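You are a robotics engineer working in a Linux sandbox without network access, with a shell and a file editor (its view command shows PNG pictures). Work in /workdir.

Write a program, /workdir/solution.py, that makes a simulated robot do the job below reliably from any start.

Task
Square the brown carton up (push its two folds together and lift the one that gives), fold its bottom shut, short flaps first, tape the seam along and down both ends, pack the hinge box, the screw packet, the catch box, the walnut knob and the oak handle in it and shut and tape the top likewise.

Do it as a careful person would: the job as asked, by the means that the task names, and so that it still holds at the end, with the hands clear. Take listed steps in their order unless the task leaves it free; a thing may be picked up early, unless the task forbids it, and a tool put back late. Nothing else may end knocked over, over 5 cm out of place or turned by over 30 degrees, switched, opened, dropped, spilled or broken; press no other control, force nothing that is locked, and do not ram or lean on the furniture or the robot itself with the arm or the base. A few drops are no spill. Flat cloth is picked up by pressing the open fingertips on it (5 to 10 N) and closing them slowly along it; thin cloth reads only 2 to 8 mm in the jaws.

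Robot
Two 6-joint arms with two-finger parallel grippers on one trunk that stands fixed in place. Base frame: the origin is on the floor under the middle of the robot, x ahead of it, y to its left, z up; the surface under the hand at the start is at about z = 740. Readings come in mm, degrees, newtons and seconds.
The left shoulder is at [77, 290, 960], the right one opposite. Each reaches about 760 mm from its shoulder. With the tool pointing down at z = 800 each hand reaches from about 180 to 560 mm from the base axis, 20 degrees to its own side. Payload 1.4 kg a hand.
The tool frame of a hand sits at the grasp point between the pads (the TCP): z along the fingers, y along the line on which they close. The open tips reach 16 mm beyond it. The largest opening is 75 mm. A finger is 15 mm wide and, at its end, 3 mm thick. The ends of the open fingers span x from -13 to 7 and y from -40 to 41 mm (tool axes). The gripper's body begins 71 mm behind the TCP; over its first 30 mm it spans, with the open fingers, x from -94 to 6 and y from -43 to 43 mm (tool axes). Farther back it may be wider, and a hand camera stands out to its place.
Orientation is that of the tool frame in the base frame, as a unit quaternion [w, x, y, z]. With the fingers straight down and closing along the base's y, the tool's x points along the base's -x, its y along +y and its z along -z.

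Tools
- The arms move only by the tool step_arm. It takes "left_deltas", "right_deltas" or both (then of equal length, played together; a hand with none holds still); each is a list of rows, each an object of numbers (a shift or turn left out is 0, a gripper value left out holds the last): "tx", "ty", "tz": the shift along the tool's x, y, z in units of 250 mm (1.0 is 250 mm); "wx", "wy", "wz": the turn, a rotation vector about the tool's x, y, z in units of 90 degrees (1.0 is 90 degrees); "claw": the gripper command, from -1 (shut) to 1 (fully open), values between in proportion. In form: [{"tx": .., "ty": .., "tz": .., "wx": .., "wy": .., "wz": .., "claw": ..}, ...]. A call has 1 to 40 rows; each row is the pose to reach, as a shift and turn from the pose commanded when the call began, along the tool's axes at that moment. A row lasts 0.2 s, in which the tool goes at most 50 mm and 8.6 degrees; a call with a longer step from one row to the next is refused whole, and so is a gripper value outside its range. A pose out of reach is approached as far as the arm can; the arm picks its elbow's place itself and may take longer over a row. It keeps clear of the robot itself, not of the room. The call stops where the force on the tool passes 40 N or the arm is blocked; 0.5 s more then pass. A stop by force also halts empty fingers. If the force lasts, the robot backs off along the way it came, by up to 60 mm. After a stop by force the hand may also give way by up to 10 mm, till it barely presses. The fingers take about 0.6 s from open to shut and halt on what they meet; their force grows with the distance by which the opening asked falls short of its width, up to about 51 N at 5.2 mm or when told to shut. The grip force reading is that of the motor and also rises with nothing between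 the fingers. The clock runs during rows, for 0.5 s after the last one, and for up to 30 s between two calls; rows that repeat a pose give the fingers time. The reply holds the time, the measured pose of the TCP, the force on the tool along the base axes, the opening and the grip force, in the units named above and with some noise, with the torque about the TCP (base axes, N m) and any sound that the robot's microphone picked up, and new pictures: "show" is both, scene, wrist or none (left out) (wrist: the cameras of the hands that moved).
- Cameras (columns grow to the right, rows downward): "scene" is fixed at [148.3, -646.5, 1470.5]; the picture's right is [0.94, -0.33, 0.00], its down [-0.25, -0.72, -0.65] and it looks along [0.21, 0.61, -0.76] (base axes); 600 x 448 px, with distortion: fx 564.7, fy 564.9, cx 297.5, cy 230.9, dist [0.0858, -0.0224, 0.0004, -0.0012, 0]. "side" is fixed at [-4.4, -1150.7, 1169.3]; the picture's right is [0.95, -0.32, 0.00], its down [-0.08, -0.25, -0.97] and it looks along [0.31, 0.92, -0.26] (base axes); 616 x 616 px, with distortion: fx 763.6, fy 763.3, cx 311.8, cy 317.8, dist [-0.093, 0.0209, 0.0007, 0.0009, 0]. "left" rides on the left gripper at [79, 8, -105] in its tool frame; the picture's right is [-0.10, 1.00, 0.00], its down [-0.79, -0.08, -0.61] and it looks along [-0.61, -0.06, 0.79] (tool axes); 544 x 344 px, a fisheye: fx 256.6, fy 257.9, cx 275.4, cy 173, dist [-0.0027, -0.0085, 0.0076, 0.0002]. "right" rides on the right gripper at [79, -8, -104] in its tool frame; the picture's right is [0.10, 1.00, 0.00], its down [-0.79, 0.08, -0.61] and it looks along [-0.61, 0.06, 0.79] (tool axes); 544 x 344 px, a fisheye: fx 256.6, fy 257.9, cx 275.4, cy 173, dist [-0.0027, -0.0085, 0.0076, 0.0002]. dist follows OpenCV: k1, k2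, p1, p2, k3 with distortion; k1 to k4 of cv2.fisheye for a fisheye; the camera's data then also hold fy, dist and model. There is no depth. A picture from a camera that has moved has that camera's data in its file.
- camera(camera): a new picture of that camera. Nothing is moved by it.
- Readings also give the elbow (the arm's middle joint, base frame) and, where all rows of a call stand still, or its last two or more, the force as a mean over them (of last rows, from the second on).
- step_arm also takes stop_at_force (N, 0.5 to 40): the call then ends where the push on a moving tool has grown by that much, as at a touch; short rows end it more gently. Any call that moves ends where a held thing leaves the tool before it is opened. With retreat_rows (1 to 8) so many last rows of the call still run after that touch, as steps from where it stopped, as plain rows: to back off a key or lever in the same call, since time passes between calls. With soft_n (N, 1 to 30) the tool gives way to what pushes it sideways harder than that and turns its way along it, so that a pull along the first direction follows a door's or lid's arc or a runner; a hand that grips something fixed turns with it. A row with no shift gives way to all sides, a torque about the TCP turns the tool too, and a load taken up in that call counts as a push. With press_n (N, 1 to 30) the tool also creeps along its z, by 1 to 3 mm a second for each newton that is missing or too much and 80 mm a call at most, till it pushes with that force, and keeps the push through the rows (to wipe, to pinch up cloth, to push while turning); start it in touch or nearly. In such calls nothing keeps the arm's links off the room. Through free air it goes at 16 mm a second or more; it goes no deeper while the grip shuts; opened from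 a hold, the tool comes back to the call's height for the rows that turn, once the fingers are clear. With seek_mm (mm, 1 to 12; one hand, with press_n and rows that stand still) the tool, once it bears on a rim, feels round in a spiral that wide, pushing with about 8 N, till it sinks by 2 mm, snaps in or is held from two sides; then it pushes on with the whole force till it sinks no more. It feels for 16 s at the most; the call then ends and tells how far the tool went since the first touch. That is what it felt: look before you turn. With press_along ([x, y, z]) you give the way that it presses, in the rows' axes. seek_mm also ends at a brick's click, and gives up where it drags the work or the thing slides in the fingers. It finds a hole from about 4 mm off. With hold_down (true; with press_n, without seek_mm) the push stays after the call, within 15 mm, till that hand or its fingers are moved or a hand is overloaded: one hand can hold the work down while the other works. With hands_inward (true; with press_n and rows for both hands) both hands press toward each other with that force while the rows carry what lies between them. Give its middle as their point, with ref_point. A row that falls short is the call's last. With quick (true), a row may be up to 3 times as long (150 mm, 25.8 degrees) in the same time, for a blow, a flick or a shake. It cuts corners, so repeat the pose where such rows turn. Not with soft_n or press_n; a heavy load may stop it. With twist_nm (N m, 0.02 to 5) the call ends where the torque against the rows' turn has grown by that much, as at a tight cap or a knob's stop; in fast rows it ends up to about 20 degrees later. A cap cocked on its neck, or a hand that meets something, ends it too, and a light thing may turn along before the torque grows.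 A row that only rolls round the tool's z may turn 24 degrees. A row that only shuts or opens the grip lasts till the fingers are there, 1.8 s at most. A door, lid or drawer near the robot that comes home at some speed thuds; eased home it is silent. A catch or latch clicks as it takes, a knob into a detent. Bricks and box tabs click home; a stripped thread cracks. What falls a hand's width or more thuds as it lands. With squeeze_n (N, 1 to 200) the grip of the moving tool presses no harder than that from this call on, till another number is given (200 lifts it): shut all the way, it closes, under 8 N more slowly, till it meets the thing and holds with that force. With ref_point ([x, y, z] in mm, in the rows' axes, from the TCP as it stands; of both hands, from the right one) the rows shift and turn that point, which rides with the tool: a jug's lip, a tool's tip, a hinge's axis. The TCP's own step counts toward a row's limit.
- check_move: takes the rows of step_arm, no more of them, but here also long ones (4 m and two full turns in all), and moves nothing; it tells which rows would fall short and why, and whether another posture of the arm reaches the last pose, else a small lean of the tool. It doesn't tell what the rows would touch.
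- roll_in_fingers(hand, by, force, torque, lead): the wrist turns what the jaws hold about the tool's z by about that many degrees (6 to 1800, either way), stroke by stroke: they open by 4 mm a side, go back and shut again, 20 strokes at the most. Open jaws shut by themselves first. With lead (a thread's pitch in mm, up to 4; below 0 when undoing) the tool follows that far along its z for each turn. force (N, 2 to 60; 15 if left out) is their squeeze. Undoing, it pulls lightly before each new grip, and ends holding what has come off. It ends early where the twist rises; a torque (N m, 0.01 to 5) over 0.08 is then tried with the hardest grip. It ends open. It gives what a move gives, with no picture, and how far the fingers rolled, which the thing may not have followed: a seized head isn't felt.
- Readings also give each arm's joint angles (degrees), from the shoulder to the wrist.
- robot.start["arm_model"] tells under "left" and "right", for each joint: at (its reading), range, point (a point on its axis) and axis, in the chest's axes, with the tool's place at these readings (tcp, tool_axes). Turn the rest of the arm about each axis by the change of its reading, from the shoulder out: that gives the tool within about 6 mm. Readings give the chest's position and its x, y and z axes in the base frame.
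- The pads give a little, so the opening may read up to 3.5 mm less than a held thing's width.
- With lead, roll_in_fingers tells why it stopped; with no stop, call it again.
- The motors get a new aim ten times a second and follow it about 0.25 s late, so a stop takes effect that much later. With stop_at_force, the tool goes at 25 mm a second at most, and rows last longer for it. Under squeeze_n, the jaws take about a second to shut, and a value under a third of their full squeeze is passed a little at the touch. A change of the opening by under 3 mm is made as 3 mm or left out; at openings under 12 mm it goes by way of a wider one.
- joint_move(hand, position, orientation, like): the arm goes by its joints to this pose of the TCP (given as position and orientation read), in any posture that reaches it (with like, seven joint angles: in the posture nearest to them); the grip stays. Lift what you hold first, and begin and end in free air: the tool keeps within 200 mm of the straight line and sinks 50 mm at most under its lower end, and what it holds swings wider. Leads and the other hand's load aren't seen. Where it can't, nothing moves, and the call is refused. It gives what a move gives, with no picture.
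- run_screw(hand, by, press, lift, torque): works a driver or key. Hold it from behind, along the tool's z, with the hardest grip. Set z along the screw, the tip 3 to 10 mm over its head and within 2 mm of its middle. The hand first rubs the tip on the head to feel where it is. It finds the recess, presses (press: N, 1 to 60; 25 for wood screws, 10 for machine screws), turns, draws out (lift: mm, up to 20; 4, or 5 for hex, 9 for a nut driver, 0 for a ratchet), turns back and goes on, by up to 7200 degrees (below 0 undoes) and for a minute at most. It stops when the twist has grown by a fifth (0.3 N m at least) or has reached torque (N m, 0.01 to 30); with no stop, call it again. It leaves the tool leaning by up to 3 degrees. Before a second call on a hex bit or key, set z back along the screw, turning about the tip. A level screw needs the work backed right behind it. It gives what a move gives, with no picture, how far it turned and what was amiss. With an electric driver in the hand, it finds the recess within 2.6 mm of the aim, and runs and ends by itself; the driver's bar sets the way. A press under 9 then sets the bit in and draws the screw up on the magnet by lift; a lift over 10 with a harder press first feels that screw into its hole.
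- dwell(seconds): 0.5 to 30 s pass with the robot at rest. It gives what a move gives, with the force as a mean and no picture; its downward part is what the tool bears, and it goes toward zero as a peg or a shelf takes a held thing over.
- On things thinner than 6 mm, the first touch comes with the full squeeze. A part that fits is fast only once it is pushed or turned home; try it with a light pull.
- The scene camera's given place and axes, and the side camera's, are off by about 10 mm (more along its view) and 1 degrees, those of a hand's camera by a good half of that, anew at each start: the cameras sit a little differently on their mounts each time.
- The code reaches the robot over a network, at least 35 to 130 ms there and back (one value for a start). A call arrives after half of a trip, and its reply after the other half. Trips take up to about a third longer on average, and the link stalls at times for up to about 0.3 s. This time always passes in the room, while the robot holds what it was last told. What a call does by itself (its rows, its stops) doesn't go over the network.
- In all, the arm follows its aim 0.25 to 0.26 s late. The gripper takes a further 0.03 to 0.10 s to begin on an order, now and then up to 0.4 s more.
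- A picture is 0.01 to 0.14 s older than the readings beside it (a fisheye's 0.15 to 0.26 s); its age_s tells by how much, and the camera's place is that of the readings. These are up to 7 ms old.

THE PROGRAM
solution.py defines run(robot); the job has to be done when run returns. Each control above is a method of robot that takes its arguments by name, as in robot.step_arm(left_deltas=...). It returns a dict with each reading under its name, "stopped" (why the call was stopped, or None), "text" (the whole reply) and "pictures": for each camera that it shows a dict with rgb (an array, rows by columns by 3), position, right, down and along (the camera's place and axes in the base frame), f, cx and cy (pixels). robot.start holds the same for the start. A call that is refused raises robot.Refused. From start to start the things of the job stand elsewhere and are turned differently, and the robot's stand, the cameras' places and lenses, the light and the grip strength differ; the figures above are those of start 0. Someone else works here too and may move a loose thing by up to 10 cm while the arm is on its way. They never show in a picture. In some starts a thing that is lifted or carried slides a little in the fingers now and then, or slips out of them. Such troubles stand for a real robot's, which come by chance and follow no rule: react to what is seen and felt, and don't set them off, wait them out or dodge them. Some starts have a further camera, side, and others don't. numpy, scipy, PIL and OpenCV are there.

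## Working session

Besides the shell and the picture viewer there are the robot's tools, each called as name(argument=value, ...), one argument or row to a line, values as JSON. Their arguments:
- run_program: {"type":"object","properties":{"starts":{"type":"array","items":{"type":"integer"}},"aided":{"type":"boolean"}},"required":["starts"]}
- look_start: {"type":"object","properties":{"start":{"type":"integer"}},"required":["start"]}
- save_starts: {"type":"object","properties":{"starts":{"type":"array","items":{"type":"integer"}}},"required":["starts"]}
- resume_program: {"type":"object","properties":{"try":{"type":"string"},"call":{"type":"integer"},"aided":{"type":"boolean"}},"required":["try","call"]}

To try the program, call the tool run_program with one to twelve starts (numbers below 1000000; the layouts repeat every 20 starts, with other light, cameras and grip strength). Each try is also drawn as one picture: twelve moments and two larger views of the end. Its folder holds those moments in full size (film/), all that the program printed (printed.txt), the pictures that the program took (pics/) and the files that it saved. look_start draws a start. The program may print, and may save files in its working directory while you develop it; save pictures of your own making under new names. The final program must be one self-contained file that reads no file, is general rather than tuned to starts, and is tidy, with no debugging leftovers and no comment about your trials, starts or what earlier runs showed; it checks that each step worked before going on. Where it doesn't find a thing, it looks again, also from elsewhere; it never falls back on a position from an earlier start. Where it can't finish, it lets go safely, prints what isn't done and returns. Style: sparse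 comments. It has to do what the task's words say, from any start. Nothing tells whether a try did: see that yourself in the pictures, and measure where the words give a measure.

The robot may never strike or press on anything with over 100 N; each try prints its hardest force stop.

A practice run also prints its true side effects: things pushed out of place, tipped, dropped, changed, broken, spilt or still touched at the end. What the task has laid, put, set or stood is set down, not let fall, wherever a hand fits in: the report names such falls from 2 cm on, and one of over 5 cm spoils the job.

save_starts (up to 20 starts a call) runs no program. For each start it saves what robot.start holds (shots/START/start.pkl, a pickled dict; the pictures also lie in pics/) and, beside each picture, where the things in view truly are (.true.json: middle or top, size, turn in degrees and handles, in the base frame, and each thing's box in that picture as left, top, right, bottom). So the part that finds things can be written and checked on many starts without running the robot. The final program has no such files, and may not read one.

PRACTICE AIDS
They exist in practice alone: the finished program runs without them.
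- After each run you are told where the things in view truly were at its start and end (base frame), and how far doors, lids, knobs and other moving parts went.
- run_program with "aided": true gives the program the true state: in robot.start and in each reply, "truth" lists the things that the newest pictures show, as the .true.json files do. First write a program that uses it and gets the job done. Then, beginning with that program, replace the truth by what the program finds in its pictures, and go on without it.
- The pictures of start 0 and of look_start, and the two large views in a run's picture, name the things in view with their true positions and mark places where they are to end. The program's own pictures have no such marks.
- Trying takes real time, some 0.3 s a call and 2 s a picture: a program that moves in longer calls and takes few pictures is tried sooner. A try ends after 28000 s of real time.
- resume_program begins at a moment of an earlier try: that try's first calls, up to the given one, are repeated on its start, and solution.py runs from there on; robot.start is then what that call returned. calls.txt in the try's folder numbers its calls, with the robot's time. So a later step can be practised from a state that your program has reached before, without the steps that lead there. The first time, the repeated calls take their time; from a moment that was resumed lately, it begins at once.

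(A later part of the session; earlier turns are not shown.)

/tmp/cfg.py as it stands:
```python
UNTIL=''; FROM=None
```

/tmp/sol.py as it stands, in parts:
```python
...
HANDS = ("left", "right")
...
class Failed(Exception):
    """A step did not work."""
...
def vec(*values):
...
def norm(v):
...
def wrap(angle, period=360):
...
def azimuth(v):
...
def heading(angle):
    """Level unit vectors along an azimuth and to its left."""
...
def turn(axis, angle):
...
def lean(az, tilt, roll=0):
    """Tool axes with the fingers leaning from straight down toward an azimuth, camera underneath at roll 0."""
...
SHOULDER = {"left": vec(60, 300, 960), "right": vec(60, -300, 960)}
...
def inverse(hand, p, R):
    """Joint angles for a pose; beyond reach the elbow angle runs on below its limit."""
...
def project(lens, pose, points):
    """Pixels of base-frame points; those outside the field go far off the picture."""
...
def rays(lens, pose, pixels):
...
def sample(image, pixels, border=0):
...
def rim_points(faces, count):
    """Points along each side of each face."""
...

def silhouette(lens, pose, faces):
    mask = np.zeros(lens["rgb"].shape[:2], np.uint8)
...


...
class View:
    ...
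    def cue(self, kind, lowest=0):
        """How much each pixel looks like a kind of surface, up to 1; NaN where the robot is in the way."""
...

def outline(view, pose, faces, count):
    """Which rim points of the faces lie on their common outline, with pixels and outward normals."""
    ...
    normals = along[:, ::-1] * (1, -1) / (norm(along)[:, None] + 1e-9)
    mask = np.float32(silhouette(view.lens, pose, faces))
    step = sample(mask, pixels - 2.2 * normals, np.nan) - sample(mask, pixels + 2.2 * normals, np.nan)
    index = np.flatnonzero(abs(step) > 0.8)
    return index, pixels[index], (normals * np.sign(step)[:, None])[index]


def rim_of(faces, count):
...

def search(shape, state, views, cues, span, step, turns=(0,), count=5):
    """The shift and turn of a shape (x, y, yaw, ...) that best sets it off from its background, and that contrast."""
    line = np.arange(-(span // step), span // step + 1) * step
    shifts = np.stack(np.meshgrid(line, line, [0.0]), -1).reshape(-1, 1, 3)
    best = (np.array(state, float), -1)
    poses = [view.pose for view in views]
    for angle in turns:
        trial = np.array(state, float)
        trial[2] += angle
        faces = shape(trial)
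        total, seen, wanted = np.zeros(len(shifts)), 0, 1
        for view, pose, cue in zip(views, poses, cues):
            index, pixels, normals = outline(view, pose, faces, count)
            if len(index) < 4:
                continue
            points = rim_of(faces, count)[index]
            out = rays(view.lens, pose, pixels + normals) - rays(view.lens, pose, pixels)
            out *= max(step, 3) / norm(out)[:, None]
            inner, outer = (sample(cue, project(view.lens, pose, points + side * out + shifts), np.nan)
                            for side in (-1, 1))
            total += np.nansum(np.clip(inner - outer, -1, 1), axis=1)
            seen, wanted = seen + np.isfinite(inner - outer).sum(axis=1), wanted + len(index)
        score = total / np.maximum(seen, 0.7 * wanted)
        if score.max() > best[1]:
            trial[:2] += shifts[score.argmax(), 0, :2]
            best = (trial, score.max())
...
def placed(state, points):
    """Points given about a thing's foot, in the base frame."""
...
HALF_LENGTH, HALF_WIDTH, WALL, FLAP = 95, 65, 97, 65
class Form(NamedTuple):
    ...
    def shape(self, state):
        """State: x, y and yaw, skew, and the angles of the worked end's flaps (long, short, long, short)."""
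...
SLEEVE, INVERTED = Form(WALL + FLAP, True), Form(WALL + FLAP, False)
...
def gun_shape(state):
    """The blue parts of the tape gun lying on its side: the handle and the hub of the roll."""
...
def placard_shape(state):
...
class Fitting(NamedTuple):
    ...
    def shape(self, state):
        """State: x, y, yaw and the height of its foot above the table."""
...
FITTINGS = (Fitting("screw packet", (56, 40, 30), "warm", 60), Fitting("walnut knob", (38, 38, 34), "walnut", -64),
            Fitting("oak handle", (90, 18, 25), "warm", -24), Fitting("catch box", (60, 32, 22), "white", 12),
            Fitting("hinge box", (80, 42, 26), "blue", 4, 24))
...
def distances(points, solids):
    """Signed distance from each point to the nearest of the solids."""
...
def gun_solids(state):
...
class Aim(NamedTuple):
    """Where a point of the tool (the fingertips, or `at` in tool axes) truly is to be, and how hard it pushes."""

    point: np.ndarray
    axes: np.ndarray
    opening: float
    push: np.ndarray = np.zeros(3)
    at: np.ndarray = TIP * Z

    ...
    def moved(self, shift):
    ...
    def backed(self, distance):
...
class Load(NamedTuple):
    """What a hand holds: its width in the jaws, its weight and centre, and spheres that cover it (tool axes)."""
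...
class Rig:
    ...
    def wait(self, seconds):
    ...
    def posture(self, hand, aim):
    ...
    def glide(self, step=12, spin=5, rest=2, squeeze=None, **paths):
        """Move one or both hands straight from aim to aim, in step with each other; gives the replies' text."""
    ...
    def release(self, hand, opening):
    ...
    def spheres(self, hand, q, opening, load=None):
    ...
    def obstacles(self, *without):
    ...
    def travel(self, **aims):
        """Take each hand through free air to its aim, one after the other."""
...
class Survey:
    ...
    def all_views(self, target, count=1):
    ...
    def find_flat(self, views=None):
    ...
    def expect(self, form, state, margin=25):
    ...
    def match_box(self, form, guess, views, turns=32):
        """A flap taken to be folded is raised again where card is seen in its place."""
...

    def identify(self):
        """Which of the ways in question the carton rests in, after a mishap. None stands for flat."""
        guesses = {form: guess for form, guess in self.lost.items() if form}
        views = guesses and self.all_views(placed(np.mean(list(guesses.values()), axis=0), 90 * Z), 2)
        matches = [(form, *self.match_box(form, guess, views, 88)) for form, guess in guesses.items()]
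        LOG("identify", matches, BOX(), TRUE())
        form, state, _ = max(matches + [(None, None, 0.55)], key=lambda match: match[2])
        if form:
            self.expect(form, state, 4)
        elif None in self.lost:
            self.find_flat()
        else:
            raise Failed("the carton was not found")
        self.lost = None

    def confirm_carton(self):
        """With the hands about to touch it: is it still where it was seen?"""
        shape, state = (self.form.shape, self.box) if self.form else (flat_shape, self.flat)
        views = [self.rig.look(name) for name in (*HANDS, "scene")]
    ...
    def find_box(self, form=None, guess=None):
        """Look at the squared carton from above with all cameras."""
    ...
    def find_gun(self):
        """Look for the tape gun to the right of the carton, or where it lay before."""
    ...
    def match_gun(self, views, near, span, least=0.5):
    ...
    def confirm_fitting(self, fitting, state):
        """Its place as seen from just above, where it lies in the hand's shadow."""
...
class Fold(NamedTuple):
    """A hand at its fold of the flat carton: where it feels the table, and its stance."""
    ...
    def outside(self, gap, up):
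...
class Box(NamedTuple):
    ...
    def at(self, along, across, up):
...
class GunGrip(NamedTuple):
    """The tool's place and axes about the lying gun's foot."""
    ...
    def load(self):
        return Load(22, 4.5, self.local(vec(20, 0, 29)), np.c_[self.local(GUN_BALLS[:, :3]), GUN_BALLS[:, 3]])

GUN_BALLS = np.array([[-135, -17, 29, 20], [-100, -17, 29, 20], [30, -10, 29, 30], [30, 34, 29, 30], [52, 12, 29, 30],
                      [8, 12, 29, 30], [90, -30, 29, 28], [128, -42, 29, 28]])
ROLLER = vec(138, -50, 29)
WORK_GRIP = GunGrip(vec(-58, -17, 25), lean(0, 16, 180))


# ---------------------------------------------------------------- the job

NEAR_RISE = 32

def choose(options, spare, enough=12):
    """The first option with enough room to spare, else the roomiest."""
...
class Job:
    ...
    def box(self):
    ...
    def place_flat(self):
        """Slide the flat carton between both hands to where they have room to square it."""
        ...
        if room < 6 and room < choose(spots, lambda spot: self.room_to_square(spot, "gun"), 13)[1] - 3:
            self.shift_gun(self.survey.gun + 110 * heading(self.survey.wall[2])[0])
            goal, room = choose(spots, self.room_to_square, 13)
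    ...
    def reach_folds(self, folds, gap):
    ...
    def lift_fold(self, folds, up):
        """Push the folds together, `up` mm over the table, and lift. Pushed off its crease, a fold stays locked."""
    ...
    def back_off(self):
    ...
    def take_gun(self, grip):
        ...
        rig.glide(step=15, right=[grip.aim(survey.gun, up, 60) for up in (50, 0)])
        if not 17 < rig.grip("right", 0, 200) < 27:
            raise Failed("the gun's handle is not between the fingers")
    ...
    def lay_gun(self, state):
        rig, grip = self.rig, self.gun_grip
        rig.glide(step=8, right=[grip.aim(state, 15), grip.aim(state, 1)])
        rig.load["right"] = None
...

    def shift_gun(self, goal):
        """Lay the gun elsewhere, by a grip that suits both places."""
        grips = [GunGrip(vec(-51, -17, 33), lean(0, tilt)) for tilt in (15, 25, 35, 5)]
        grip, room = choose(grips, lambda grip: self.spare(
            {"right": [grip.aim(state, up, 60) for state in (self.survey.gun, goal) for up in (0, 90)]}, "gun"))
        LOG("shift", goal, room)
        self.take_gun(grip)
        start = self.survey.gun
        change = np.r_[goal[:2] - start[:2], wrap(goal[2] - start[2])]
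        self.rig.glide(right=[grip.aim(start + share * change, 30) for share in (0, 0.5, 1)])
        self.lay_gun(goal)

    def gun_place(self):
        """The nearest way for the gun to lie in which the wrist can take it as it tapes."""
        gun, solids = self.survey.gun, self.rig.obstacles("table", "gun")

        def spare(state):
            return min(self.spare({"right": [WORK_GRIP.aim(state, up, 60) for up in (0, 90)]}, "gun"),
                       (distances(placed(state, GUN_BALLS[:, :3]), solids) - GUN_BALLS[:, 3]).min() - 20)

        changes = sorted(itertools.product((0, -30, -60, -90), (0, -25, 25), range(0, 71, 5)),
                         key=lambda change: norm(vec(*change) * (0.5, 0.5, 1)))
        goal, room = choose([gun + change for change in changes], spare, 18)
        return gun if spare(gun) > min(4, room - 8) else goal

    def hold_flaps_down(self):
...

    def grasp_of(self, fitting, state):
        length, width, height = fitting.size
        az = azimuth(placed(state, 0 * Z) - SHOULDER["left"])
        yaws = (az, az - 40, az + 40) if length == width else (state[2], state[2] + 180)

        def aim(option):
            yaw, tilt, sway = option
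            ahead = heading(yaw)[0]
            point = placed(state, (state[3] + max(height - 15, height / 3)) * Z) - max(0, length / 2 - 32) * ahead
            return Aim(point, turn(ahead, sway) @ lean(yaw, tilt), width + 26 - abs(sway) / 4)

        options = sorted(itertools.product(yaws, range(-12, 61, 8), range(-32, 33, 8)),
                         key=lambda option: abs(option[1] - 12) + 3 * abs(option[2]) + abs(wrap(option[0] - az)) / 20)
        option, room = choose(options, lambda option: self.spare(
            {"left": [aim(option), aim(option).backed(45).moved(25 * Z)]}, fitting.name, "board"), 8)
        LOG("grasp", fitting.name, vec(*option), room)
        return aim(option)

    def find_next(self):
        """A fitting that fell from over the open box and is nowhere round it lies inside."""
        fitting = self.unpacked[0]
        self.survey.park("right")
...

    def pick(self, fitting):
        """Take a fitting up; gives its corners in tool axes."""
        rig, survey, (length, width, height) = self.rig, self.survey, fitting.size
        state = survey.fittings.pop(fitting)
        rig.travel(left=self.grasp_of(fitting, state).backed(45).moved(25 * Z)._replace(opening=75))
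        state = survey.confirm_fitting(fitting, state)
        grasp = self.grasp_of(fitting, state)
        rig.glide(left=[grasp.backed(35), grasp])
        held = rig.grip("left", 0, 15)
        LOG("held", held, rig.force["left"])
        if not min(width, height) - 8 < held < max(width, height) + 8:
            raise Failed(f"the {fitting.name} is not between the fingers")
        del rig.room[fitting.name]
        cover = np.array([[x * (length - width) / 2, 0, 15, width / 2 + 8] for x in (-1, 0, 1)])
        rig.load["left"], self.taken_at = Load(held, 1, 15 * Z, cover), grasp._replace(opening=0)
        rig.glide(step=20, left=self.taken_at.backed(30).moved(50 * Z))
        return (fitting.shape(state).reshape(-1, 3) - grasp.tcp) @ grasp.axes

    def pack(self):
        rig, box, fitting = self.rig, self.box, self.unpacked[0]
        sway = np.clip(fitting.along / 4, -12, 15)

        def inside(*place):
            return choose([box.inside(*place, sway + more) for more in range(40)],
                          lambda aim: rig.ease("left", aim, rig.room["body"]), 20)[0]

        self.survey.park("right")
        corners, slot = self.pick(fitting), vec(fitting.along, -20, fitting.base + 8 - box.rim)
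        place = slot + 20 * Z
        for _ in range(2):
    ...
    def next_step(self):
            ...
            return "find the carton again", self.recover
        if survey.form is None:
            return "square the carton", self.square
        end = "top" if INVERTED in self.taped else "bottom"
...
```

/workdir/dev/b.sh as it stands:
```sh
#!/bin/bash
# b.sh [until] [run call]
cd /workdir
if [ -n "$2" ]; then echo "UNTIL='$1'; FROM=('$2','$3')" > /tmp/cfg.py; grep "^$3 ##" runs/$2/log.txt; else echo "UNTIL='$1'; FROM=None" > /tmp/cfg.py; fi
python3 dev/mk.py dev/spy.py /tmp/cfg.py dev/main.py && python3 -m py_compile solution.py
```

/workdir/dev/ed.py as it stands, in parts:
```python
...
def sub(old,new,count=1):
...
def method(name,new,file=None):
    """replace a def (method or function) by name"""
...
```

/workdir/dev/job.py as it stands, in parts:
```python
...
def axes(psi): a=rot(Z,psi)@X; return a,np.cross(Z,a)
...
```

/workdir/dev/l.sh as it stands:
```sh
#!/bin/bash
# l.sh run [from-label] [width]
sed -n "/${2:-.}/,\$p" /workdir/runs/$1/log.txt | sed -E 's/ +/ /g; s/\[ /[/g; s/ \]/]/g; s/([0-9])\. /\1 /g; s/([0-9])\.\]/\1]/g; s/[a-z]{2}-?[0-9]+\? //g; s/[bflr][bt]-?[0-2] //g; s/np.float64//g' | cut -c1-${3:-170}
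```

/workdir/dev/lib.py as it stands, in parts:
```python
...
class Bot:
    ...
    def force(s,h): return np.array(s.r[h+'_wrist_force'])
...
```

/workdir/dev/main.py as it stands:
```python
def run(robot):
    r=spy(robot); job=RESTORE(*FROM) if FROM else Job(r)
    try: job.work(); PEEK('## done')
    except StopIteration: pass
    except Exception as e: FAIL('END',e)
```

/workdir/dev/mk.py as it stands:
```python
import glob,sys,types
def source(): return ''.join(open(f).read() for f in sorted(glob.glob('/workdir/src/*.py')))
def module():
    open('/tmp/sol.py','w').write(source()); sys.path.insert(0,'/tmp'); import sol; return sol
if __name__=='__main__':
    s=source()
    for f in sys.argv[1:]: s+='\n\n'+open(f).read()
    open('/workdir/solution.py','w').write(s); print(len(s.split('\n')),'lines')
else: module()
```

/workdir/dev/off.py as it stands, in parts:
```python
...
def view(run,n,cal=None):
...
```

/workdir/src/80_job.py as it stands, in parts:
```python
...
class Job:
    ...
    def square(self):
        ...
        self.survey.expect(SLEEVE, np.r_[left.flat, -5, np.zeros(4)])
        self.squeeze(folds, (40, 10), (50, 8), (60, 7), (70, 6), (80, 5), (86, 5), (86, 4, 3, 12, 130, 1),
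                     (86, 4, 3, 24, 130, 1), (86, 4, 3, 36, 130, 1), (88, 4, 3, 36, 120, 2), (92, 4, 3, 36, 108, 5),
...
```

```bash
cd /workdir && dev/l.sh 073_start17 "347 ##" 150 | grep "grasp\|hinge box \[" | head -5; dev/l.sh 073_start18 "## square" 210 | grep "FAILED\|gun\b.*\[\|shift\|flat \[\|goal" | cut -d'|' -f1,2 | head -14; dev/l.sh 073_start25 "## tape the bottom" 170 | grep -v "still there\|room to\|failed\|identify\|find the carton" | cut -d'|' -f1 | head -22;  dev/l.sh 073_start25 "566 FAILED" 170 | grep "gun \[\|shift" | head -3
```

```text
348 grasp hinge box [270.5 28 24] 11.57
350 grasp hinge box [270.9 12 32] 12.27
369 hinge box [720.5 79.3 84 4.6] 0.97 1.00 | [724, 82, 761] -96 t0
369 hinge box [710.5 83.8 83.2 9.4] 0.85 0.74 | [724, 82, 761] -96 t0
370 grasp hinge box [264 28 32] -18.60
55 flat [471 -146.2 -86.7] 0.90 | C[474, -147, 742] y-87 t0 lw2 rw2 
55 flat goal [440 -150 -104] 13.36
72 flat [442.7 -146.2 -104.3] 0.85 | C[445, -146, 742] y-105 t0 lw2 rw2 
92 FAILED square the carton a pose is out of the left arm's reach [('square', 1481), ('glide', 671), ('order', 660)]
169 shift [513.3 -519.9 32.6] 31.41
171 gun [515.8 -517.8 2.1] 1.00 0.93 | [512, -515, 769] 3 t0
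173 gun held 21.80 [-0.1 0.7 -0.4]
176 gun laid [-2.2 1 -1]
181 gun [514 -524.4 31.8] 0.74 0.83 | [512, -521, 769] 33 t0
183 gun held 21.80 [-1.6 1.9 1.8]
190 FAILED tape the bottom what the right hand held slipped out [('tape', 1706), ('lay_tape', 1668), ('travel', 825), ('glide', 682), ('play', 691), ('send', 732)]
206 gun [623.1 -444 85.7] 0.96 0.89 | [512, -524, 858] 32 t0?
210 gun [628.5 -442.7 86.1] 0.98 0.86 | [630, -448, 769] 87 t0
210 shift [538.5 -417.7 86.1] -181.07
164 ## tape the bottom 597
167 gun [517.4 -487.7 36.8] 0.59 0.65 
169 gun held 21.80 [-1.4 1.7 0.1]
180 press [-59.8 -5 7.1] [-0.3 0.8 19.4] [107 0.3 -47.4] [4.6 -3.5 -4.7] 
181 > heard: rip, rip
182 > heard: rip, rip, rip
184 > heard: snap
186 end [44.7 17.6 6.8] [-0.3 0.2 17.7] [-83.3 9.9 17.5] [0.7 -2.2 6.5] 
188 edge 0 [-94.8 0 16.6]
189 edge 1 [-96.5 0.8 16.2]
190 edge 2 [-98.8 1.6 16.9]
191 edge 3 [-134.2 15.8 -5.9]
193 down [44.9 17.7 7] [0.5 0.3 17.7] [-117.4 4.1 -54] [-5.1 4.8 -2.7] 
204 gun laid [-0.8 0.4 0]
206 ## check the bottom tape 905
211 box [372.3 -157.4 -41.7 -3.8 90 90 57.4 90] 0.76 
211 workplace Box(x=390, y=-160, yaw=-48, rim=162) 24.53
211 ## make room at the bottom 921
211 workplace Box(x=390, y=-160, yaw=-48, rim=162) 24.53
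211 bear ((60, 0), 10) ((60, 0), 9)
231 box [387.8 -160.1 -44.3 -5.4 90 90 76.4 90] 0.84 
231 ## tape the bottom 998
586 gun [564.7 -720.5 42.1] 1.00 0.79 | [566, -719, 769] 37 t0
590 gun [562.7 -720.9 36.2] 0.83 0.70 | [566, -719, 769] 37 t0
590 shift [472.7 -695.9 36.2] -284.41
```

```bash
cd /workdir && for r in 073_start11 073_start29; do dev/l.sh $r "## square" 200 | grep "flat \[\|goal\|thirty\|cradle\|over\|ailed\|FAILED\|shift\|gun \[" | sed -E 's/\(the readings.*one//' | awk '/failed/{print; exit} {print}' | tail -7; grep " room \[\|^4. gun" runs/$r/log.txt | tail -2; done; cat > /tmp/t.py <<'EOF'
from off import *
f=Fold('left',vec(442,-146,-104.3))
for a in ((25,20),(60,80),(125,120)): print(inverse('left',f.outside(*a).tcp,f.outside(*a).axes))
EOF
dev/py /tmp/t.py; python3 dev/pc.py 073_start11 60 60 560 448 0.9 2 90 92
```

```text
55 flat [403.1 -109.6 -78.7] 0.96 | C[404, -106, 742] y-79 t0? lw2 rw2 
55 flat goal [400 -130 -88] 13.01
71 flat [403.9 -125.2 -88.5] 0.98 | C[406, -121, 742] y-89 t0? lw2 rw2 
90 thirty 5.59 [305.3 0.5 66.3] [-2 11.7 5.6] [0.9 -12.3 3.2] | C[406, -121, 742] y-89 t0 lw29 rw29 
91 FAILED square the carton a move ended early: stopped in row 12 (right hand): the force on the tool passed its limit at 40 N (the readings are from after the stop); the commanded pose is now the mea
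92 failed [[-0.9, 2.1, 1.9], [0.02, 0.03, 0.04], [0.8, -2.6, 1.2], [0.01, 0.04, -0.05]] | C[406, -122, 742] y-89 t0 lw60 rw60 
44 gun [ 516.6 -582.2  344.6] 0.88 0.88 | [516, -573, 769] -15 t0
48 gun [ 566.1 -553.8  218.8] 0.97 0.99 | [516, -573, 769] -15 t0
54 flat [333.4 -52 -64.7] 0.95 | C[334, -55, 742] y-65 t0? lw2 rw2 
54 shift [458.5 -491.2 15.7] 31.41
56 gun [447.5 -381.9 15.3] 0.97 0.89 | [443, -380, 769] 16 t0
63 flat goal [360 -70 -104] 13.63
80 flat [364.7 -67.5 -103.3] 0.94 | C[366, -71, 742] y-103 t0? lw2 rw2 
94 FAILED square the carton a move ended early: stopped in row 6 (left hand): the force on the tool passed its limit at 41 N (the readings are from after the stop); the commanded pose is now the measu
95 failed [[0.5, 4.3, 2.7], [0.08, 0.03, -0.01], [-0.2, -2.5, 0.2], [-0.11, 0.03, 0.06]] | C[367, -68, 742] y-104 t0 lw2 rw2 
43 gun [ 440.2 -380.7   17. ] 0.41 0.76 | [443, -380, 769] 16 t0
47 gun [ 444.5 -382.1   15.7] 0.74 0.87 | [443, -380, 769] 16 t0
[-24.7  75.3  41.4  54.1 -41.2 -13.8]
[-20.9  70.4  37.4  66.3 -41.7  -8.9]
[-13.8  74.1  19.1  85.5 -42.    0.6]
```

View /workdir/v/m.png

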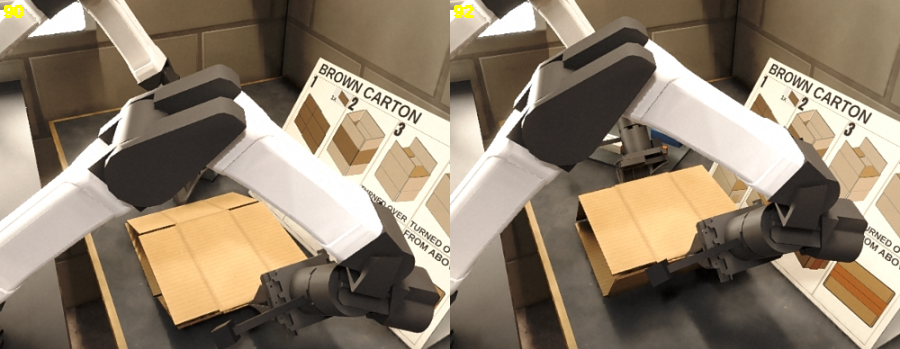

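```bash
cd /workdir && cat > /tmp/t.py <<'EOF'
from off import *
r='073_start11'; J=jobat(r,steps(r)[2][0]); S=J.survey; print(S.placard,S.wall,S.flat)
f=Fold('right',S.flat)
for a in (0,30,50,60,70,80,90,110,138):
    q=J.rig.posture('right',f.squeeze(a,5)); c,ra=J.rig.spheres('right',q,0); d=distances(c,J.rig.room['placard'])-ra; print(a,round(d.min()),d.argmin(),q)
V=[view(r,n) for n in (46,48)]
ims=[draw(v,gun_shape(vec(566,-553,218))) for v in V]+[V[0].cue('blue')]
ims+=[draw(v,placard_shape(S.placard)) for v in (view(r,n) for n in (55,54,52) if n in numbers(r))]
mont(ims,3,(340,215))
EOF
dev/py /tmp/t.py
```

```text
[ 579.7 -248.4  -81.3] [397.6 433.9 -88.3] [ 403.9 -125.2  -88.5]
0 100 19 [-22.   59.6  79.6  60.6  37.8 -30.4]
30 118 19 [-19.8  49.7  81.8  66.6  38.5 -27.8]
50 125 19 [-16.1  43.4  84.6  67.3  39.6 -23.1]
60 126 19 [-13.6  40.5  86.2  66.5  40.2 -20. ]
70 127 19 [-10.8  37.9  88.1  64.8  40.8 -16.3]
80 126 19 [ -7.7  35.9  90.   62.3  41.3 -12.3]
90 124 19 [-4.4 34.3 92.  59.  41.7 -8. ]
110 120 19 [ 5.3 31.2 94.7 51.7 33.1  4.5]
138 106 19 [17.5 34.8 93.2 46.  20.  17.1]
```

View /workdir/v/m.png

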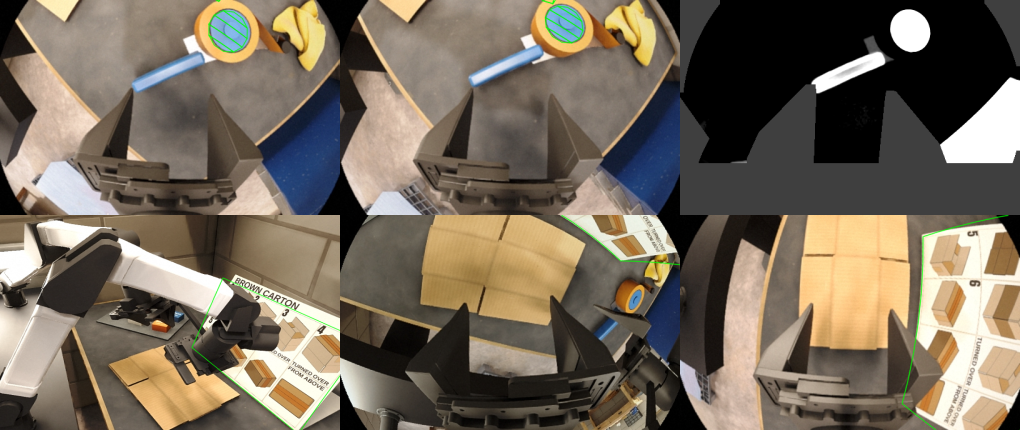

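```bash
cd /workdir && cp src/80_job.py /tmp/80_job.keep && cat > /tmp/e.py <<'EOF'
from ed import *
sub('''        self.squeeze(folds, (40, 10), (50, 8), (60, 7), (70, 6), (80, 5), (86, 5),''','''        for step in ((40, 10), (50, 8), (55, 7.5), (60, 7), (70, 6)):
            PEEK("rise", step, self.squeeze(folds, step), *rig.force.values(), cam="right")
        raise StopIteration
        self.squeeze(folds, (40, 10), (50, 8), (60, 7), (70, 6), (80, 5), (86, 5),''')
EOF
dev/py /tmp/e.py; grep "## square" runs/073_start11/log.txt; dev/b.sh "again" 073_start11 $(grep "## square" runs/073_start11/log.txt | cut -d' ' -f1); cp /tmp/80_job.keep src/80_job.py
```

```text
50 ## square the carton 160
50 ## square the carton 160
1963 lines
```

resume_program(
  try="073_start11",
  call=50,
  aided=true,
)

```text
start 11: the program ran to its end; ended at 185 s after 49 calls; force stops 0; side effects: fit carton right is still touched; fit carton back is still touched; fit carton left is still touched; picture: runs/074_start11/film.png
truly, at the start (base frame, mm): brown carton middle [404.0, -106.0, 742.0], turned -79.0 degrees; hinge box middle [568.0, 172.0, 761.0], turned -55.0 degrees; brown carton inside top [363.0, -114.0, 808.0], turned -79.0 degrees; screw packet middle [500.0, 107.0, 763.0], turned -44.0 degrees; catch box middle [434.0, 186.0, 759.0], turned -51.0 degrees; walnut knob middle [498.0, 257.0, 765.0], turned -139.0 degrees; oak handle middle [406.0, 290.0, 760.0], turned -133.0 degrees; brown carton left bottom flap middle [323.0, -91.0, 748.0], turned to 0.0 degrees (shut 90.0, open 0.0); brown carton front bottom flap middle [325.0, -121.0, 742.0], turned to 0.0 degrees (shut 90.0, open 0.0); brown carton back bottom flap middle [350.0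, -249.0, 750.0], turned to 0.0 degrees (shut 90.0, open 0.0); brown carton left wall middle [399.0, -76.0, 748.0], turned to 2.0 degrees (shut 90.0, open 0.0); brown carton back wall middle [430.0, -233.0, 750.0], turned to 178.0 degrees (shut 90.0, open 0.0); brown carton right bottom flap middle [359.0, -278.0, 744.0], turned to -0.0 degrees (shut 90.0, open 0.0); brown carton right wall middle [435.0, -263.0, 744.0], turned to 2.0 degrees (shut 90.0, open 0.0); brown carton left top flap middle [475.0, -61.0, 748.0], turned to 0.0 degrees (shut 90.0, open 0.0); brown carton front top flap middle [484.0, -90.0, 742.0], turned to 0.0 degrees (shut 90.0, open 0.0)
truly, at the end (base frame, mm): brown carton middle [400.0, -122.0, 743.0], turned -89.0 degrees; hinge box middle [568.0, 172.0, 761.0], turned -55.0 degrees; brown carton inside top [358.0, -123.0, 809.0], turned -89.0 degrees; screw packet middle [500.0, 107.0, 763.0], turned -44.0 degrees; catch box middle [434.0, 186.0, 759.0], turned -51.0 degrees; walnut knob middle [498.0, 257.0, 765.0], turned -139.0 degrees; oak handle middle [406.0, 290.0, 760.0], turned -133.0 degrees; brown carton left wall middle [399.0, -43.0, 808.0], turned to 74.2 degrees (shut 90.0, open 0.0); brown carton right wall middle [402.0, -237.0, 806.0], turned to 74.2 degrees (shut 90.0, open 0.0); brown carton left top flap middle [477.0, -42.0, 808.0], turned to 0.0 degrees (shut 90.0, open 0.0); brown carton left bottom flap middle [322.0, -44.0, 808.0], turned to 0.0 degrees (shut 90.0, open 0.0); brown carton back wall middle [401.0, -158.0, 871.0], turned to 105.8 degrees (shut 90.0, open 0.0); brown carton right top flap middle [479.0, -236.0, 805.0], turned to -0.0 degrees (shut 90.0, open 0.0); brown carton right bottom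 flap middle [324.0, -237.0, 805.0], turned to -0.0 degrees (shut 90.0, open 0.0); brown carton back top flap middle [482.0, -157.0, 871.0], turned to 0.0 degrees (shut 90.0, open 0.0); brown carton front top flap middle [482.0, -121.0, 743.0], turned to 0.0 degrees (shut 90.0, open 0.0)
truly, parts that move: brown carton left bottom flap turns from 90 (shut) to 0 (open) degrees: 0 at the start, 0 to 0 on the way, 0 at the end; brown carton front bottom flap turns from 90 (shut) to 0 (open) degrees: 0 at the start, 0 to 0 on the way, 0 at the end; brown carton back bottom flap turns from 90 (shut) to 0 (open) degrees: 0 at the start, 0 to 0 on the way, 0 at the end; brown carton left wall turns from 90 (shut) to 0 (open) degrees: 2 at the start, 2 to 74.2 on the way, 74.2 at the end; brown carton back wall turns from 90 (shut) to 0 (open) degrees: 178 at the start, 105.8 to 178 on the way, 105.8 at the end; brown carton right bottom flap turns from 90 (shut) to 0 (open) degrees: -0 at the start, -0 to -0 on the way, -0 at the end; brown carton right wall turns from 90 (shut) to 0 (open) degrees: 2 at the start, 2 to 74.2 on the way, 74.2 at the end; brown carton left top flap turns from 90 (shut) to 0 (open) degrees: 0 at the start, 0 to 0 on the way, 0 at the end
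```

```bash
cd /workdir && dev/l.sh 074_start11 thirty 150
```

```text
89 thirty 6.46 [304.6 -0.9 67.4] [1.1 13 4.7] [0.9 -12.8 4.4] | C[400, -121, 742] y-89 t0 lw30 rw30 
91 rise (40, 10) [288.3 -0.9 90.5] [0.2 11.7 5.8] [2.3 -11.7 6.1] | C[400, -121, 742] y-89 t0 lw42 rw42 
93 rise (50, 8) [269.6 -1.1 108.1] [-1.9 8.6 4.2] [2.6 -7.6 4.7] | C[400, -121, 742] y-89 t0 lw54 rw54 
95 rise (55, 7.5) [259.8 -1 115.8] [0 5.9 3.6] [1.8 -5.9 5.6] | C[400, -121, 742] y-89 t0 lw59 rw59 
97 rise (60, 7) [247.7 -0.9 122.1] [1 5.7 3.5] [2.5 -5.2 4.1] | C[400, -121, 742] y-89 t0 lw65 rw65 
99 rise (70, 6) [229.6 0 130.3] [-1.3 7.8 6.3] [1.1 -2.8 1.1] | C[400, -122, 743] y-89 t1 lw74 rw74 
```

```bash
cd /workdir && cat > /tmp/e.py <<'EOF'
from ed import *
method('silhouette','''
def silhouette(lens, pose, faces, margin=0):
    mask = np.zeros(np.add(lens["rgb"].shape[:2], 2 * margin), np.uint8)
    for outline in project(lens, pose, rim_points(faces, 6)).reshape(len(faces), -1, 2) + margin:
        outline = outline[outline[:, 0] > -1e3]
        if len(outline) > 2:
            cv2.fillPoly(mask, [np.int32(outline * 8)], 1, shift=3)
    return mask
''')
sub('def outline(view, pose, faces, count):','def outline(view, pose, faces, count, margin=0):')
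sub('''    mask = np.float32(silhouette(view.lens, pose, faces))
    step = sample(mask, pixels - 2.2 * normals, np.nan) - sample(mask, pixels + 2.2 * normals, np.nan)
''','''    mask = np.float32(silhouette(view.lens, pose, faces, margin))
    step = sample(mask, pixels + margin - 2.2 * normals, np.nan) - sample(mask, pixels + margin + 2.2 * normals, np.nan)
''')
method('search','''
def search(shape, state, views, cues, span, step, turns=(0,), count=5):
    """The shift and turn of a shape (x, y, yaw, ...) that best sets it off from its background, and that contrast."""
    line = np.arange(-(span // step), span // step + 1) * step
    shifts = np.stack(np.meshgrid(line, line, [0.0]), -1).reshape(-1, 1, 3)
    trials = np.array(state, float) + np.outer(turns, np.arange(len(state)) == 2)
    totals, seen = np.zeros((2, len(trials), len(shifts)))
    poses = [view.pose for view in views]
    for number, faces in enumerate(map(shape, trials)):
        for view, pose, cue in zip(views, poses, cues):
            index, pixels, normals = outline(view, pose, faces, count, 150)
            if len(index) < 4:
                continue
            points = rim_of(faces, count)[index]
            out = rays(view.lens, pose, pixels + normals) - rays(view.lens, pose, pixels)
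            out *= max(step, 3) / norm(out)[:, None]
            inner, outer = (sample(cue, project(view.lens, pose, points + side * out + shifts), np.nan)
                            for side in (-1, 1))
            totals[number] += np.nansum(np.clip(inner - outer, -1, 1), axis=1)
            seen[number] += np.isfinite(inner - outer).sum(axis=1)
    scores = totals / np.maximum(seen, max(0.8 * seen.max(), 4 * count))
    number, shift = np.unravel_index(scores.argmax(), scores.shape)
    trials[number, :2] += shifts[shift, 0, :2]
    return trials[number], scores.max()
''')
method('identify','''
    def identify(self):
        """Which of the ways in question the carton rests in, after a mishap. None stands for flat."""
        guesses = [(form, guess) for form, guess in self.lost.items() if form]
        if SLEEVE in self.lost and INVERTED not in self.lost:
            guesses += [(SLEEVE, np.r_[self.lost[SLEEVE][:3], skew, np.zeros(4)]) for skew in range(-75, 0, 17)]
        views = guesses and self.all_views(placed(np.mean([guess for _, guess in guesses], axis=0), 90 * Z), 2)
        matches = [(form, *self.match_box(form, guess, views, 88)) for form, guess in guesses]
        LOG("identify", *[(*form, state.round(), round(float(agreement), 2)) for form, state, agreement in matches], BOX(), TRUE())
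        form, state, _ = max(matches + [(None, None, 0.55)], key=lambda match: match[2])
        if form and state[3] > -81:
            self.expect(form, state, 4)
        elif form or None in self.lost:
            self.find_flat()
        else:
            raise Failed("the carton was not found")
        self.lost = None
''')
method('square','''
    def unlock(self):
        for up in (4.5, 6.5, 2.5, 8, 5):
            self.place_flat()
            folds = self.reach_folds([Fold(hand, self.survey.flat) for hand in HANDS], 18)
            if self.lift_fold(folds, up):
                return folds
            self.back_off()
        raise Failed("the carton's fold did not give")

    def reach_under_fold(self):
        """Take up a carton that has sprung part of the way back."""
        flat = np.r_[self.box.at(HALF_WIDTH * heading(self.survey.box[3])[0][1], 0, 0)[:2], self.box.yaw]
        folds = self.reach_folds([Fold(hand, flat) for hand in HANDS], 18)
        self.squeeze(folds, *[(angle, angle / 5, 3, 0, 120) for angle in range(0, 40, 10)])
        return folds

    def square(self):
        """Raise the end wall, then bend it well past upright so that it springs back square."""
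        rig = self.rig
        folds, radius = (self.reach_under_fold(), 120) if self.survey.form else (self.unlock(), 130)
        left, right = folds
        self.survey.expect(SLEEVE, np.r_[left.flat, -5, np.zeros(4)])
        try:
            self.squeeze(folds, *[(angle, 410 / angle, 3, 0, radius) for angle in (40, 50, 60, 70, 80, 86)])
        except Failed:
            self.squeeze(folds, (40, 4), (20, 4), (0, 0), (0, 0, 3, 0, 150))
            raise
        self.squeeze(folds, *[(86, 4, 3, opening, radius, 1) for opening in (12, 24, 36)],
                     (88, 4, 3, 36, 120, 2), (92, 4, 3, 36, 108, 5), (100, 3, 4, 36, 106, 9))
        PEEK("cradle", rig.force["right"])
        rig.glide(step=25, left=[left.outside(25, 20), left.outside(60, 80), left._replace(across=-40).outside(125, 120)])
        rig.glide(step=6, right=[right.squeeze(angle, 0, 6, 36, 108, 10) for angle in (110, 120, 130, 138)])
        rig.wait(6)
        PEEK("over", rig.force["right"])
        rig.glide(step=8, right=[*(right.squeeze(angle, 0, 6, 36, 108, 3) for angle in range(130, 80, -10)),
                                 right.squeeze(76, 0, 18, 36, 112), right.aim(150, 190, opening=36)])
        self.survey.find_box()
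''')
sub('''        if survey.form is None:
            return "square''','''        if survey.form is None or survey.form == SLEEVE and survey.box[3] < -22:
            return "square''')
# gun
method('shift_gun','''
    def shift_gun(self, goal):
        """Lay the gun elsewhere, by a grip that suits both places. If it has to be held askew, it is slid nearer."""
        rig, survey = self.rig, self.survey

        def way(grip):
            change = np.r_[goal[:2] - survey.gun[:2], wrap(goal[2] - survey.gun[2]) * grip.firm]
            return [survey.gun + share * change for share in np.linspace(0, 1, 5)]

        def spare(grip):
            states = way(grip)
            return min(self.spare({"right": [grip.aim(state, up, 60) for state in states[::4] for up in (0, 90)]}, "gun"),
                       self.spare({"right": [grip.aim(state, 30) for state in states[1:]]}, "gun", load=grip.load))

        grip, room = choose(FIRM_GRIPS, spare)
        if room < 0:
            grip, room = choose(SKEW_GRIPS + FIRM_GRIPS, spare, 5)
        LOG("shift", goal, room, (FIRM_GRIPS + SKEW_GRIPS).index(grip) if 0 else grip.axes[:, 2], grip.firm)
        self.take_gun(grip)
        states = way(grip)
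        rig.glide(right=[grip.aim(state, 30 * grip.firm) for state in states])
        self.lay_gun(states[-1])
        if not grip.firm:
            survey.find_gun()
''')
sub('''    point: np.ndarray
    axes: np.ndarray

    def local''','''    point: np.ndarray
    axes: np.ndarray
    firm: bool = True

    def local''')
sub('return Load(22, 4.5, self.local','return Load(22, 4.5 * self.firm, self.local')
sub('''WORK_GRIP = GunGrip(vec(-58, -17, 25), lean(0, 16, 180))
''','''WORK_GRIP = GunGrip(vec(-58, -17, 25), lean(0, 16, 180))
FIRM_GRIPS = [*(GunGrip(vec(-51, -17, 33), lean(0, tilt)) for tilt in (15, 25, 35, 45, 5)),
              *(GunGrip(vec(-60, -17, 30), lean(0, tilt, 180)) for tilt in (15, 0, -20))]
SKEW_GRIPS = [GunGrip(vec(-100, -17, 33), turn(X, sway) @ grip.axes, False)
              for sway in (15, -15, 28, -28, 38, -38) for grip in FIRM_GRIPS]
''')
sub('''        if not 17 < rig.grip("right", 0, 200) < 27:''','''        if not 17 < rig.grip("right", 0, 200 if grip.firm else 10) < (27 if grip.firm else 42):''')
sub('right=[grip.aim(state, 15), grip.aim(state, 1)])','right=[grip.aim(state, 15 * grip.firm), grip.aim(state, 1)])')
sub('''        changes = sorted(itertools.product((0, -30, -60, -90), (0, -25, 25), range(0, 71, 5)),
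                         key=lambda change: norm(vec(*change) * (0.5, 0.5, 1)))
        goal, room = choose([gun + change for change in changes], spare, 18)
''','''        origins = [gun] if self.gun_home is None else [gun, np.r_[self.gun_home[:2], gun[2]]]
        states = [origin + change for origin in origins
                  for change in itertools.product((0, -30, -60, -90), (0, -25, 25), range(-180, 180, 5))]
        goal, room = choose(sorted(states, key=lambda state: norm((state - gun) * (0.5, 0.5, 1))), spare, 18)
''')
# fittings
method('grasp_of','''
    def grasp_of(self, fitting, state):
        """The fingertips' aim, and how far the jaws have to be turned off the fitting's sides to reach it."""
        length, width, height = fitting.size
        az = azimuth(placed(state, 0 * Z) - SHOULDER["left"])
        yaws = (az, az - 40, az + 40) if length == width else (state[2], state[2] + 180)

        def aim(option):
            yaw, tilt, sway, askew = option
            point = placed(state, (state[3] + max(height - 15, height / 3)) * Z)
            point -= (not askew) * max(0, length / 2 - 32) * heading(yaw)[0]
            return Aim(point, turn(heading(yaw + askew)[0], sway) @ lean(yaw + askew, tilt),
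                       min(width + 26 - abs(sway) / 4 + abs(askew), 75))

        options = sorted(itertools.product(yaws, range(-12, 61, 8), range(-18, 19, 6), range(-28, 29, 14)), key=lambda option:
                         abs(vec(wrap(option[0] - az), option[1] - 12, *option[2:])) @ (0.05, 1, 3, 10))
        option, room = choose(options, lambda option: self.spare(
            {"left": [aim(option), aim(option).backed(45).moved(25 * Z)]}, fitting.name, "board"), 8)
        LOG("grasp", fitting.name, vec(*option), room)
        return aim(option), option[3]
''')
method('pick','''
    def pick(self, fitting):
        """Take a fitting up and give its corners in tool axes. One that is held askew is only turned where it lies."""
        rig, survey, (_, width, height) = self.rig, self.survey, fitting.size
        state = survey.fittings.pop(fitting)
        rig.travel(left=self.grasp_of(fitting, state)[0].backed(45).moved(25 * Z)._replace(opening=75))
        state = survey.confirm_fitting(fitting, state)
        grasp, askew = self.grasp_of(fitting, state)
        rig.glide(left=[grasp.backed(35), grasp])
        held = rig.grip("left", 0, 15)
        LOG("held", held, rig.force["left"])
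        if not min(width, height) - 8 < held < max(width, height) + 8 + abs(askew):
            raise Failed(f"the {fitting.name} is not between the fingers")
        if askew:
            az = azimuth(grasp.point - SHOULDER["left"])
            angle = wrap(az + 90 - azimuth(grasp.axes[:, 1]))
            turned = grasp._replace(axes=turn(Z, angle) @ grasp.axes, opening=0).moved(-12 * heading(az)[0])
            rig.glide(left=[grasp._replace(opening=0).moved(6 * Z), turned.moved(6 * Z), turned])
            rig.release("left", grasp.opening)
            rig.glide(left=rig.last["left"].backed(45).moved(25 * Z))
            return None
        del rig.room[fitting.name]
        corners = (fitting.shape(state).reshape(-1, 3) - grasp.tcp) @ grasp.axes
        cover = np.array([[x * (fitting.size[0] - width) / 2, 0, 15, width / 2 + 8] for x in (-1, 0, 1)])
        rig.load["left"], self.taken_at = Load(held, 1, 15 * Z, cover), grasp._replace(opening=0)
        rig.glide(step=20, left=self.taken_at.backed(30).moved(50 * Z))
        return corners
''')
sub('''        corners, slot = self.pick(fitting), vec(fitting.along, -20, fitting.base + 8 - box.rim)
''','''        if (corners := self.pick(fitting)) is None:
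            return
        slot = vec(fitting.along, -20, fitting.base + 8 - box.rim)
''')
EOF
dev/py /tmp/e.py; cat > /tmp/t.py <<'EOF'
from off import *
import sol
out=[]; sol.LOG=lambda *a:out.append(a)
class Stop(Exception): pass
def stop(*a): raise Stop
for r,n in (('073_start18',210),('073_start25',590)):
    J=jobat(r,n); J.take_gun=stop; out.clear()
    try: J.shift_gun(J.gun_place())
    except Stop: print(J.survey.gun,*out[-1])
rng=np.random.default_rng(0); J=jobat('073_start18',210); J.take_gun=stop; bad=[]; k=0; t=time.time()
for i in range(60):
    g=J.survey.gun=vec(rng.uniform(330,640),rng.uniform(-720,-380),rng.uniform(-180,180)); J.rig.room['gun']=gun_solids(g)
    if (distances(placed(g,GUN_BALLS[:,:3]),J.rig.obstacles('table','gun'))-GUN_BALLS[:,3]).min()<0: continue
    p=J.gun_place(); k+=1
    try: p is g or J.shift_gun(p)
    except Stop:
        if out[-1][2]<0: bad.append((*g.round(),round(out[-1][2])))
print(k,time.time()-t,np.array(bad).astype(int).tolist())
J=jobat('073_start17',347)
for st in ((692,83,91,5),(720,79,84,5)): J.grasp_of(FITTINGS[4],vec(*st)); print(*out[-1])
for r in sorted(glob.glob('runs/073*')):
    r=r[5:]; L=[l for l in open(f'runs/{r}/log.txt') if re.match(r'\d+ gun \[',l)][:3]; S=jobat(r,steps(r)[1][0]).survey; o=''
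    for i,l in enumerate(L):
        n=int(l.split()[0]); g=vec(*map(float,re.search(r'\[(.*?)\]',l)[1].split())); out.clear()
        S.match_gun([view(r,n)]+([view(r,n-2)] if i==1 else []),vec(516,-582,0) if r[-2:]=='11' else g,24 if i==2 else 200); o+=f' {out[0][1].round()} {out[0][2]:.2f} {out[0][3]:.2f}' if out else ' none'
    print(r,o,L[0].split('|')[-1].strip())
EOF
dev/py /tmp/t.py
```

```text
[ 628.5 -442.7   86.1] shift [ 538.5 -417.7   66.1] 8.568010595427097 [ 0.1 -0.5 -0.9] False
[ 562.7 -720.9   36.2] shift [ 525.5 -480.9   41.2] 14.16491352995206 [ 0.3 -0.6 -0.8] False
56 8.559926271438599 [[620, -443, -179, -148], [596, -709, 83, -140], [521, -590, 179, -13], [577, -642, -161, -34], [624, -564, 93, -34], [619, -681, 82, -132], [497, -569, 155, -26], [565, -546, 154, -124], [585, -579, 119, -111], [623, -677, 131, -354]]
grasp hinge box [271.  52.  12.  14.] 12.791116577817448
grasp hinge box [264.  52.  18.  28.] 16.135944153950618
073_start11  [ 518. -582.  345.] 0.94 0.88 [ 518. -585.  344.] 0.94 0.97 [516, -573, 769] -15 t0
073_start12  [ 451. -479.   18.] 0.46 0.98 [ 448. -480.   17.] 0.87 0.92 [ 449. -480.   17.] 0.76 0.90 [450, -476, 769] 18 t0
073_start15  [ 414. -534.  345.] 0.81 0.88 [ 413. -534.  344.] 0.83 0.80 [ 415. -532.  344.] 0.76 0.95 [415, -527, 769] -14 t0
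073_start16  [ 390. -444.   -3.] 0.77 0.94 [ 393. -443.   -3.] 0.83 0.93 [ 391. -445.   -4.] 0.73 0.98 [389, -448, 769] -3 t0
073_start17  [ 382. -494.  346.] 0.50 0.94 [ 379. -492.  346.] 0.92 0.91 [ 382. -490.  346.] 0.78 0.92 [382, -483, 769] -13 t0
073_start18  [ 515. -516.    3.] 0.88 0.98 [ 513. -520.    3.] 0.90 0.92 [ 516. -518.    2.] 0.65 0.91 [512, -515, 769] 3 t0
073_start25  [ 524. -454.    9.] 0.45 0.85 [ 520. -458.    8.] 0.71 0.96 [ 526. -456.    7.] 0.68 0.92 [525, -449, 769] 9 t0
073_start29  none [ 444. -382.   16.] 0.61 0.86 [ 448. -382.   15.] 0.65 0.91 [443, -380, 769] 16 t0
```

```bash
cd /workdir && grep -n "heard: snap\| edge \| tape \[\|## tape" runs/073_start{25,12,15,16,17,29}/log.txt | sed -E 's/runs.073_start//; s/.log.txt:[0-9]+//; s/ +/ /g; s/\.[0-9]*//g' | awk -F: '{if($1!=p)printf "\n%s:",$1; p=$1; $1=""; printf "%s;",$0}' | sed -E 's/ [0-9]+ edge / e/g; s/> heard +//g; s/## tape the//g' | cut -c1-1100; echo; dev/l.sh 073_start25 "231 ## tape" 120 | grep " box \[" | head -8 | cut -d'|' -f1,2
```

```text
25: 164  bottom 597; 184 snap; e0 [-94 0 16]; e1 [-96 0 16]; e2 [-98 1 16]; e3 [-134 15 -5]; 231  bottom 998; e0 [-98 0 15]; e1 [-99 1 15]; e2 [-101 2 15]; 268 snap; 282 tape [-3 -4 36 46 50 93 99 50]; 290 tape [-0 -1 75 58 65 93 99 50]; 290  bottom 1343; 308 snap; e0 [-77 -20 14]; e1 [-77 -20 14]; e2 [-77 -19 15]; e3 [-78 -18 16]; e4 [-78 -18 16]; e5 [-79 -17 17]; e6 [-80 -15 17]; e7 [-82 -13 17]; 465 tape [ nan -1 34 37 34 34 33 33]; 473 tape [ 0 1 90 47 49 81 87 33]; 493  bottom 1952; 517 snap; e0 [-116 3 -5]; 521 snap; 554  bottom 2210;
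12: 151  bottom 563; e0 [-112 1 -1]; 177 snap; 194 tape [113 110 52 68 40 43 103 47]; 401  top 1633; e0 [-110 -0 -1]; 427 snap; 445 tape [112 109 67 47 52 49 89 59];
15: 162  bottom 589; e0 [-111 1 -2]; 188 snap; 205 tape [ 92 88 89 104 104 99 26 54];
16: 171  bottom 620; e0 [-113 3 -3 ]; 198 snap; 216 tape [ 44 37 45 45 44 94 101 32];
17: 163  bottom 584; e0 [-115 4 -4]; 190 snap; 208 tape [ 86 81 77 95 98 93 105 52];
29: 205  bottom 696; e0 [-112 2 -1]; 231 snap; 249 tape [54 51 49 71 72 61 54 47 ];

278 box [381.4 -146.5 -41.5 -4.7 90 90 90 90] 0.69 | [384.5 -143.5] -41.7 
339 box [421.2 -192.7 -59 -0.7 90 90 90 90] 0.05 | [279 58] -10.7 
348 box [255.9 7.2 -21.4 -5.9 90 90 16.4 90] 0.20 | [279 58] -10.7 
461 box [279.9 58.4 -11.9 -3.3 90 90 90 90] 0.67 | [279 58] -10.7 
493 box [387 -160.2 -45 -5.6 90 90 90 90] 0.81 | [389 -158] -46.3 
534 box [385.6 -158.9 -39.4 -4.5 90 90 49 90] 0.69 | [389 -156.5] -39.4 
554 box [388.7 -160.6 -43.8 -5.5 90 90 74.2 90] 0.81 | [391 -159] -45.4 
```

```bash
cd /workdir && dev/l.sh 073_start25 "231 ## tape" 130 | cut -d'|' -f1 | grep -v "still\|edge" | head -12;  grep -h "calibrated\|^1[56]. gun \[\|^186 end\|^193 down" runs/073_start25/log.txt | sed -E 's/ +/ /g; s/end.*\|/|/; s/down.*\|/|/' | cut -c1-110; cat > /tmp/t.py <<'EOF'
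from off import *
r='073_start25'; N=numbers(r); ims=[]; L=[]
def crop(v,c,h):
    u,w=project(v.lens,v.pose,c[None])[0]; return cv2.getRectSubPix(v.lens['rgb'][...,::-1].copy(),(int(h*1.2),h),(float(u),float(w)))
for n in [n for n in N if 206<n<212 or 273<n<279]:
    v=view(r,n); ims.append(crop(v,vec(378,-152,880),230)); L.append(n)
mont(ims,3,(300,250),L)
EOF
dev/py /tmp/t.py
```

```text
231 ## tape the bottom 998
234 gun [535.1 -489.3 36.1] 0.64 0.65 
236 gun [531.1 -488.8 37] 0.55 0.64 
238 gun held 21.80 [-1.9 1.2 1.1]
248 > heard: rip
249 press [-61.2 -3 7.1] [-0.5 0.2 17.6] [106.6 1 -46.4] [5.5 -3.9 -2.4] 
250 > heard: rip
251 > heard: rip, rip
253 > heard: rip, rip, rip, rip
255 end [46.1 17.2 5.3] [-0.5 0.1 17.8] [-82.8 11.3 16.2] [1.2 -0.3 6.1] 
256 > heard: rip
260 > heard: rip
42 calibrated [ 414.3 -117.9 -78.6] 0.95 [ 2.1 0. -0.3 -3.1 -1.3 0.4] | C[418, -114, 742] y-79 t0 bb0 fb0 lb0?
157 gun [ 525.5 -455.9 7.5] 0.99 0.92 | [525, -449, 769] 9 t0
167 gun [ 517.4 -487.7 36.8] 0.59 0.65 | [521, -480, 769] 38 t0
186 | C[321, -191, 854] y-44 t90 bb91 fb91 lb100 rb102 bt1? ft1? lt1? rt0 lw87 rw87 
193 | C[321, -191, 854] y-44 t90 bb91 fb91 lb100 rb104 bt1? ft1? lt1? rt0 lw87 rw87 
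```

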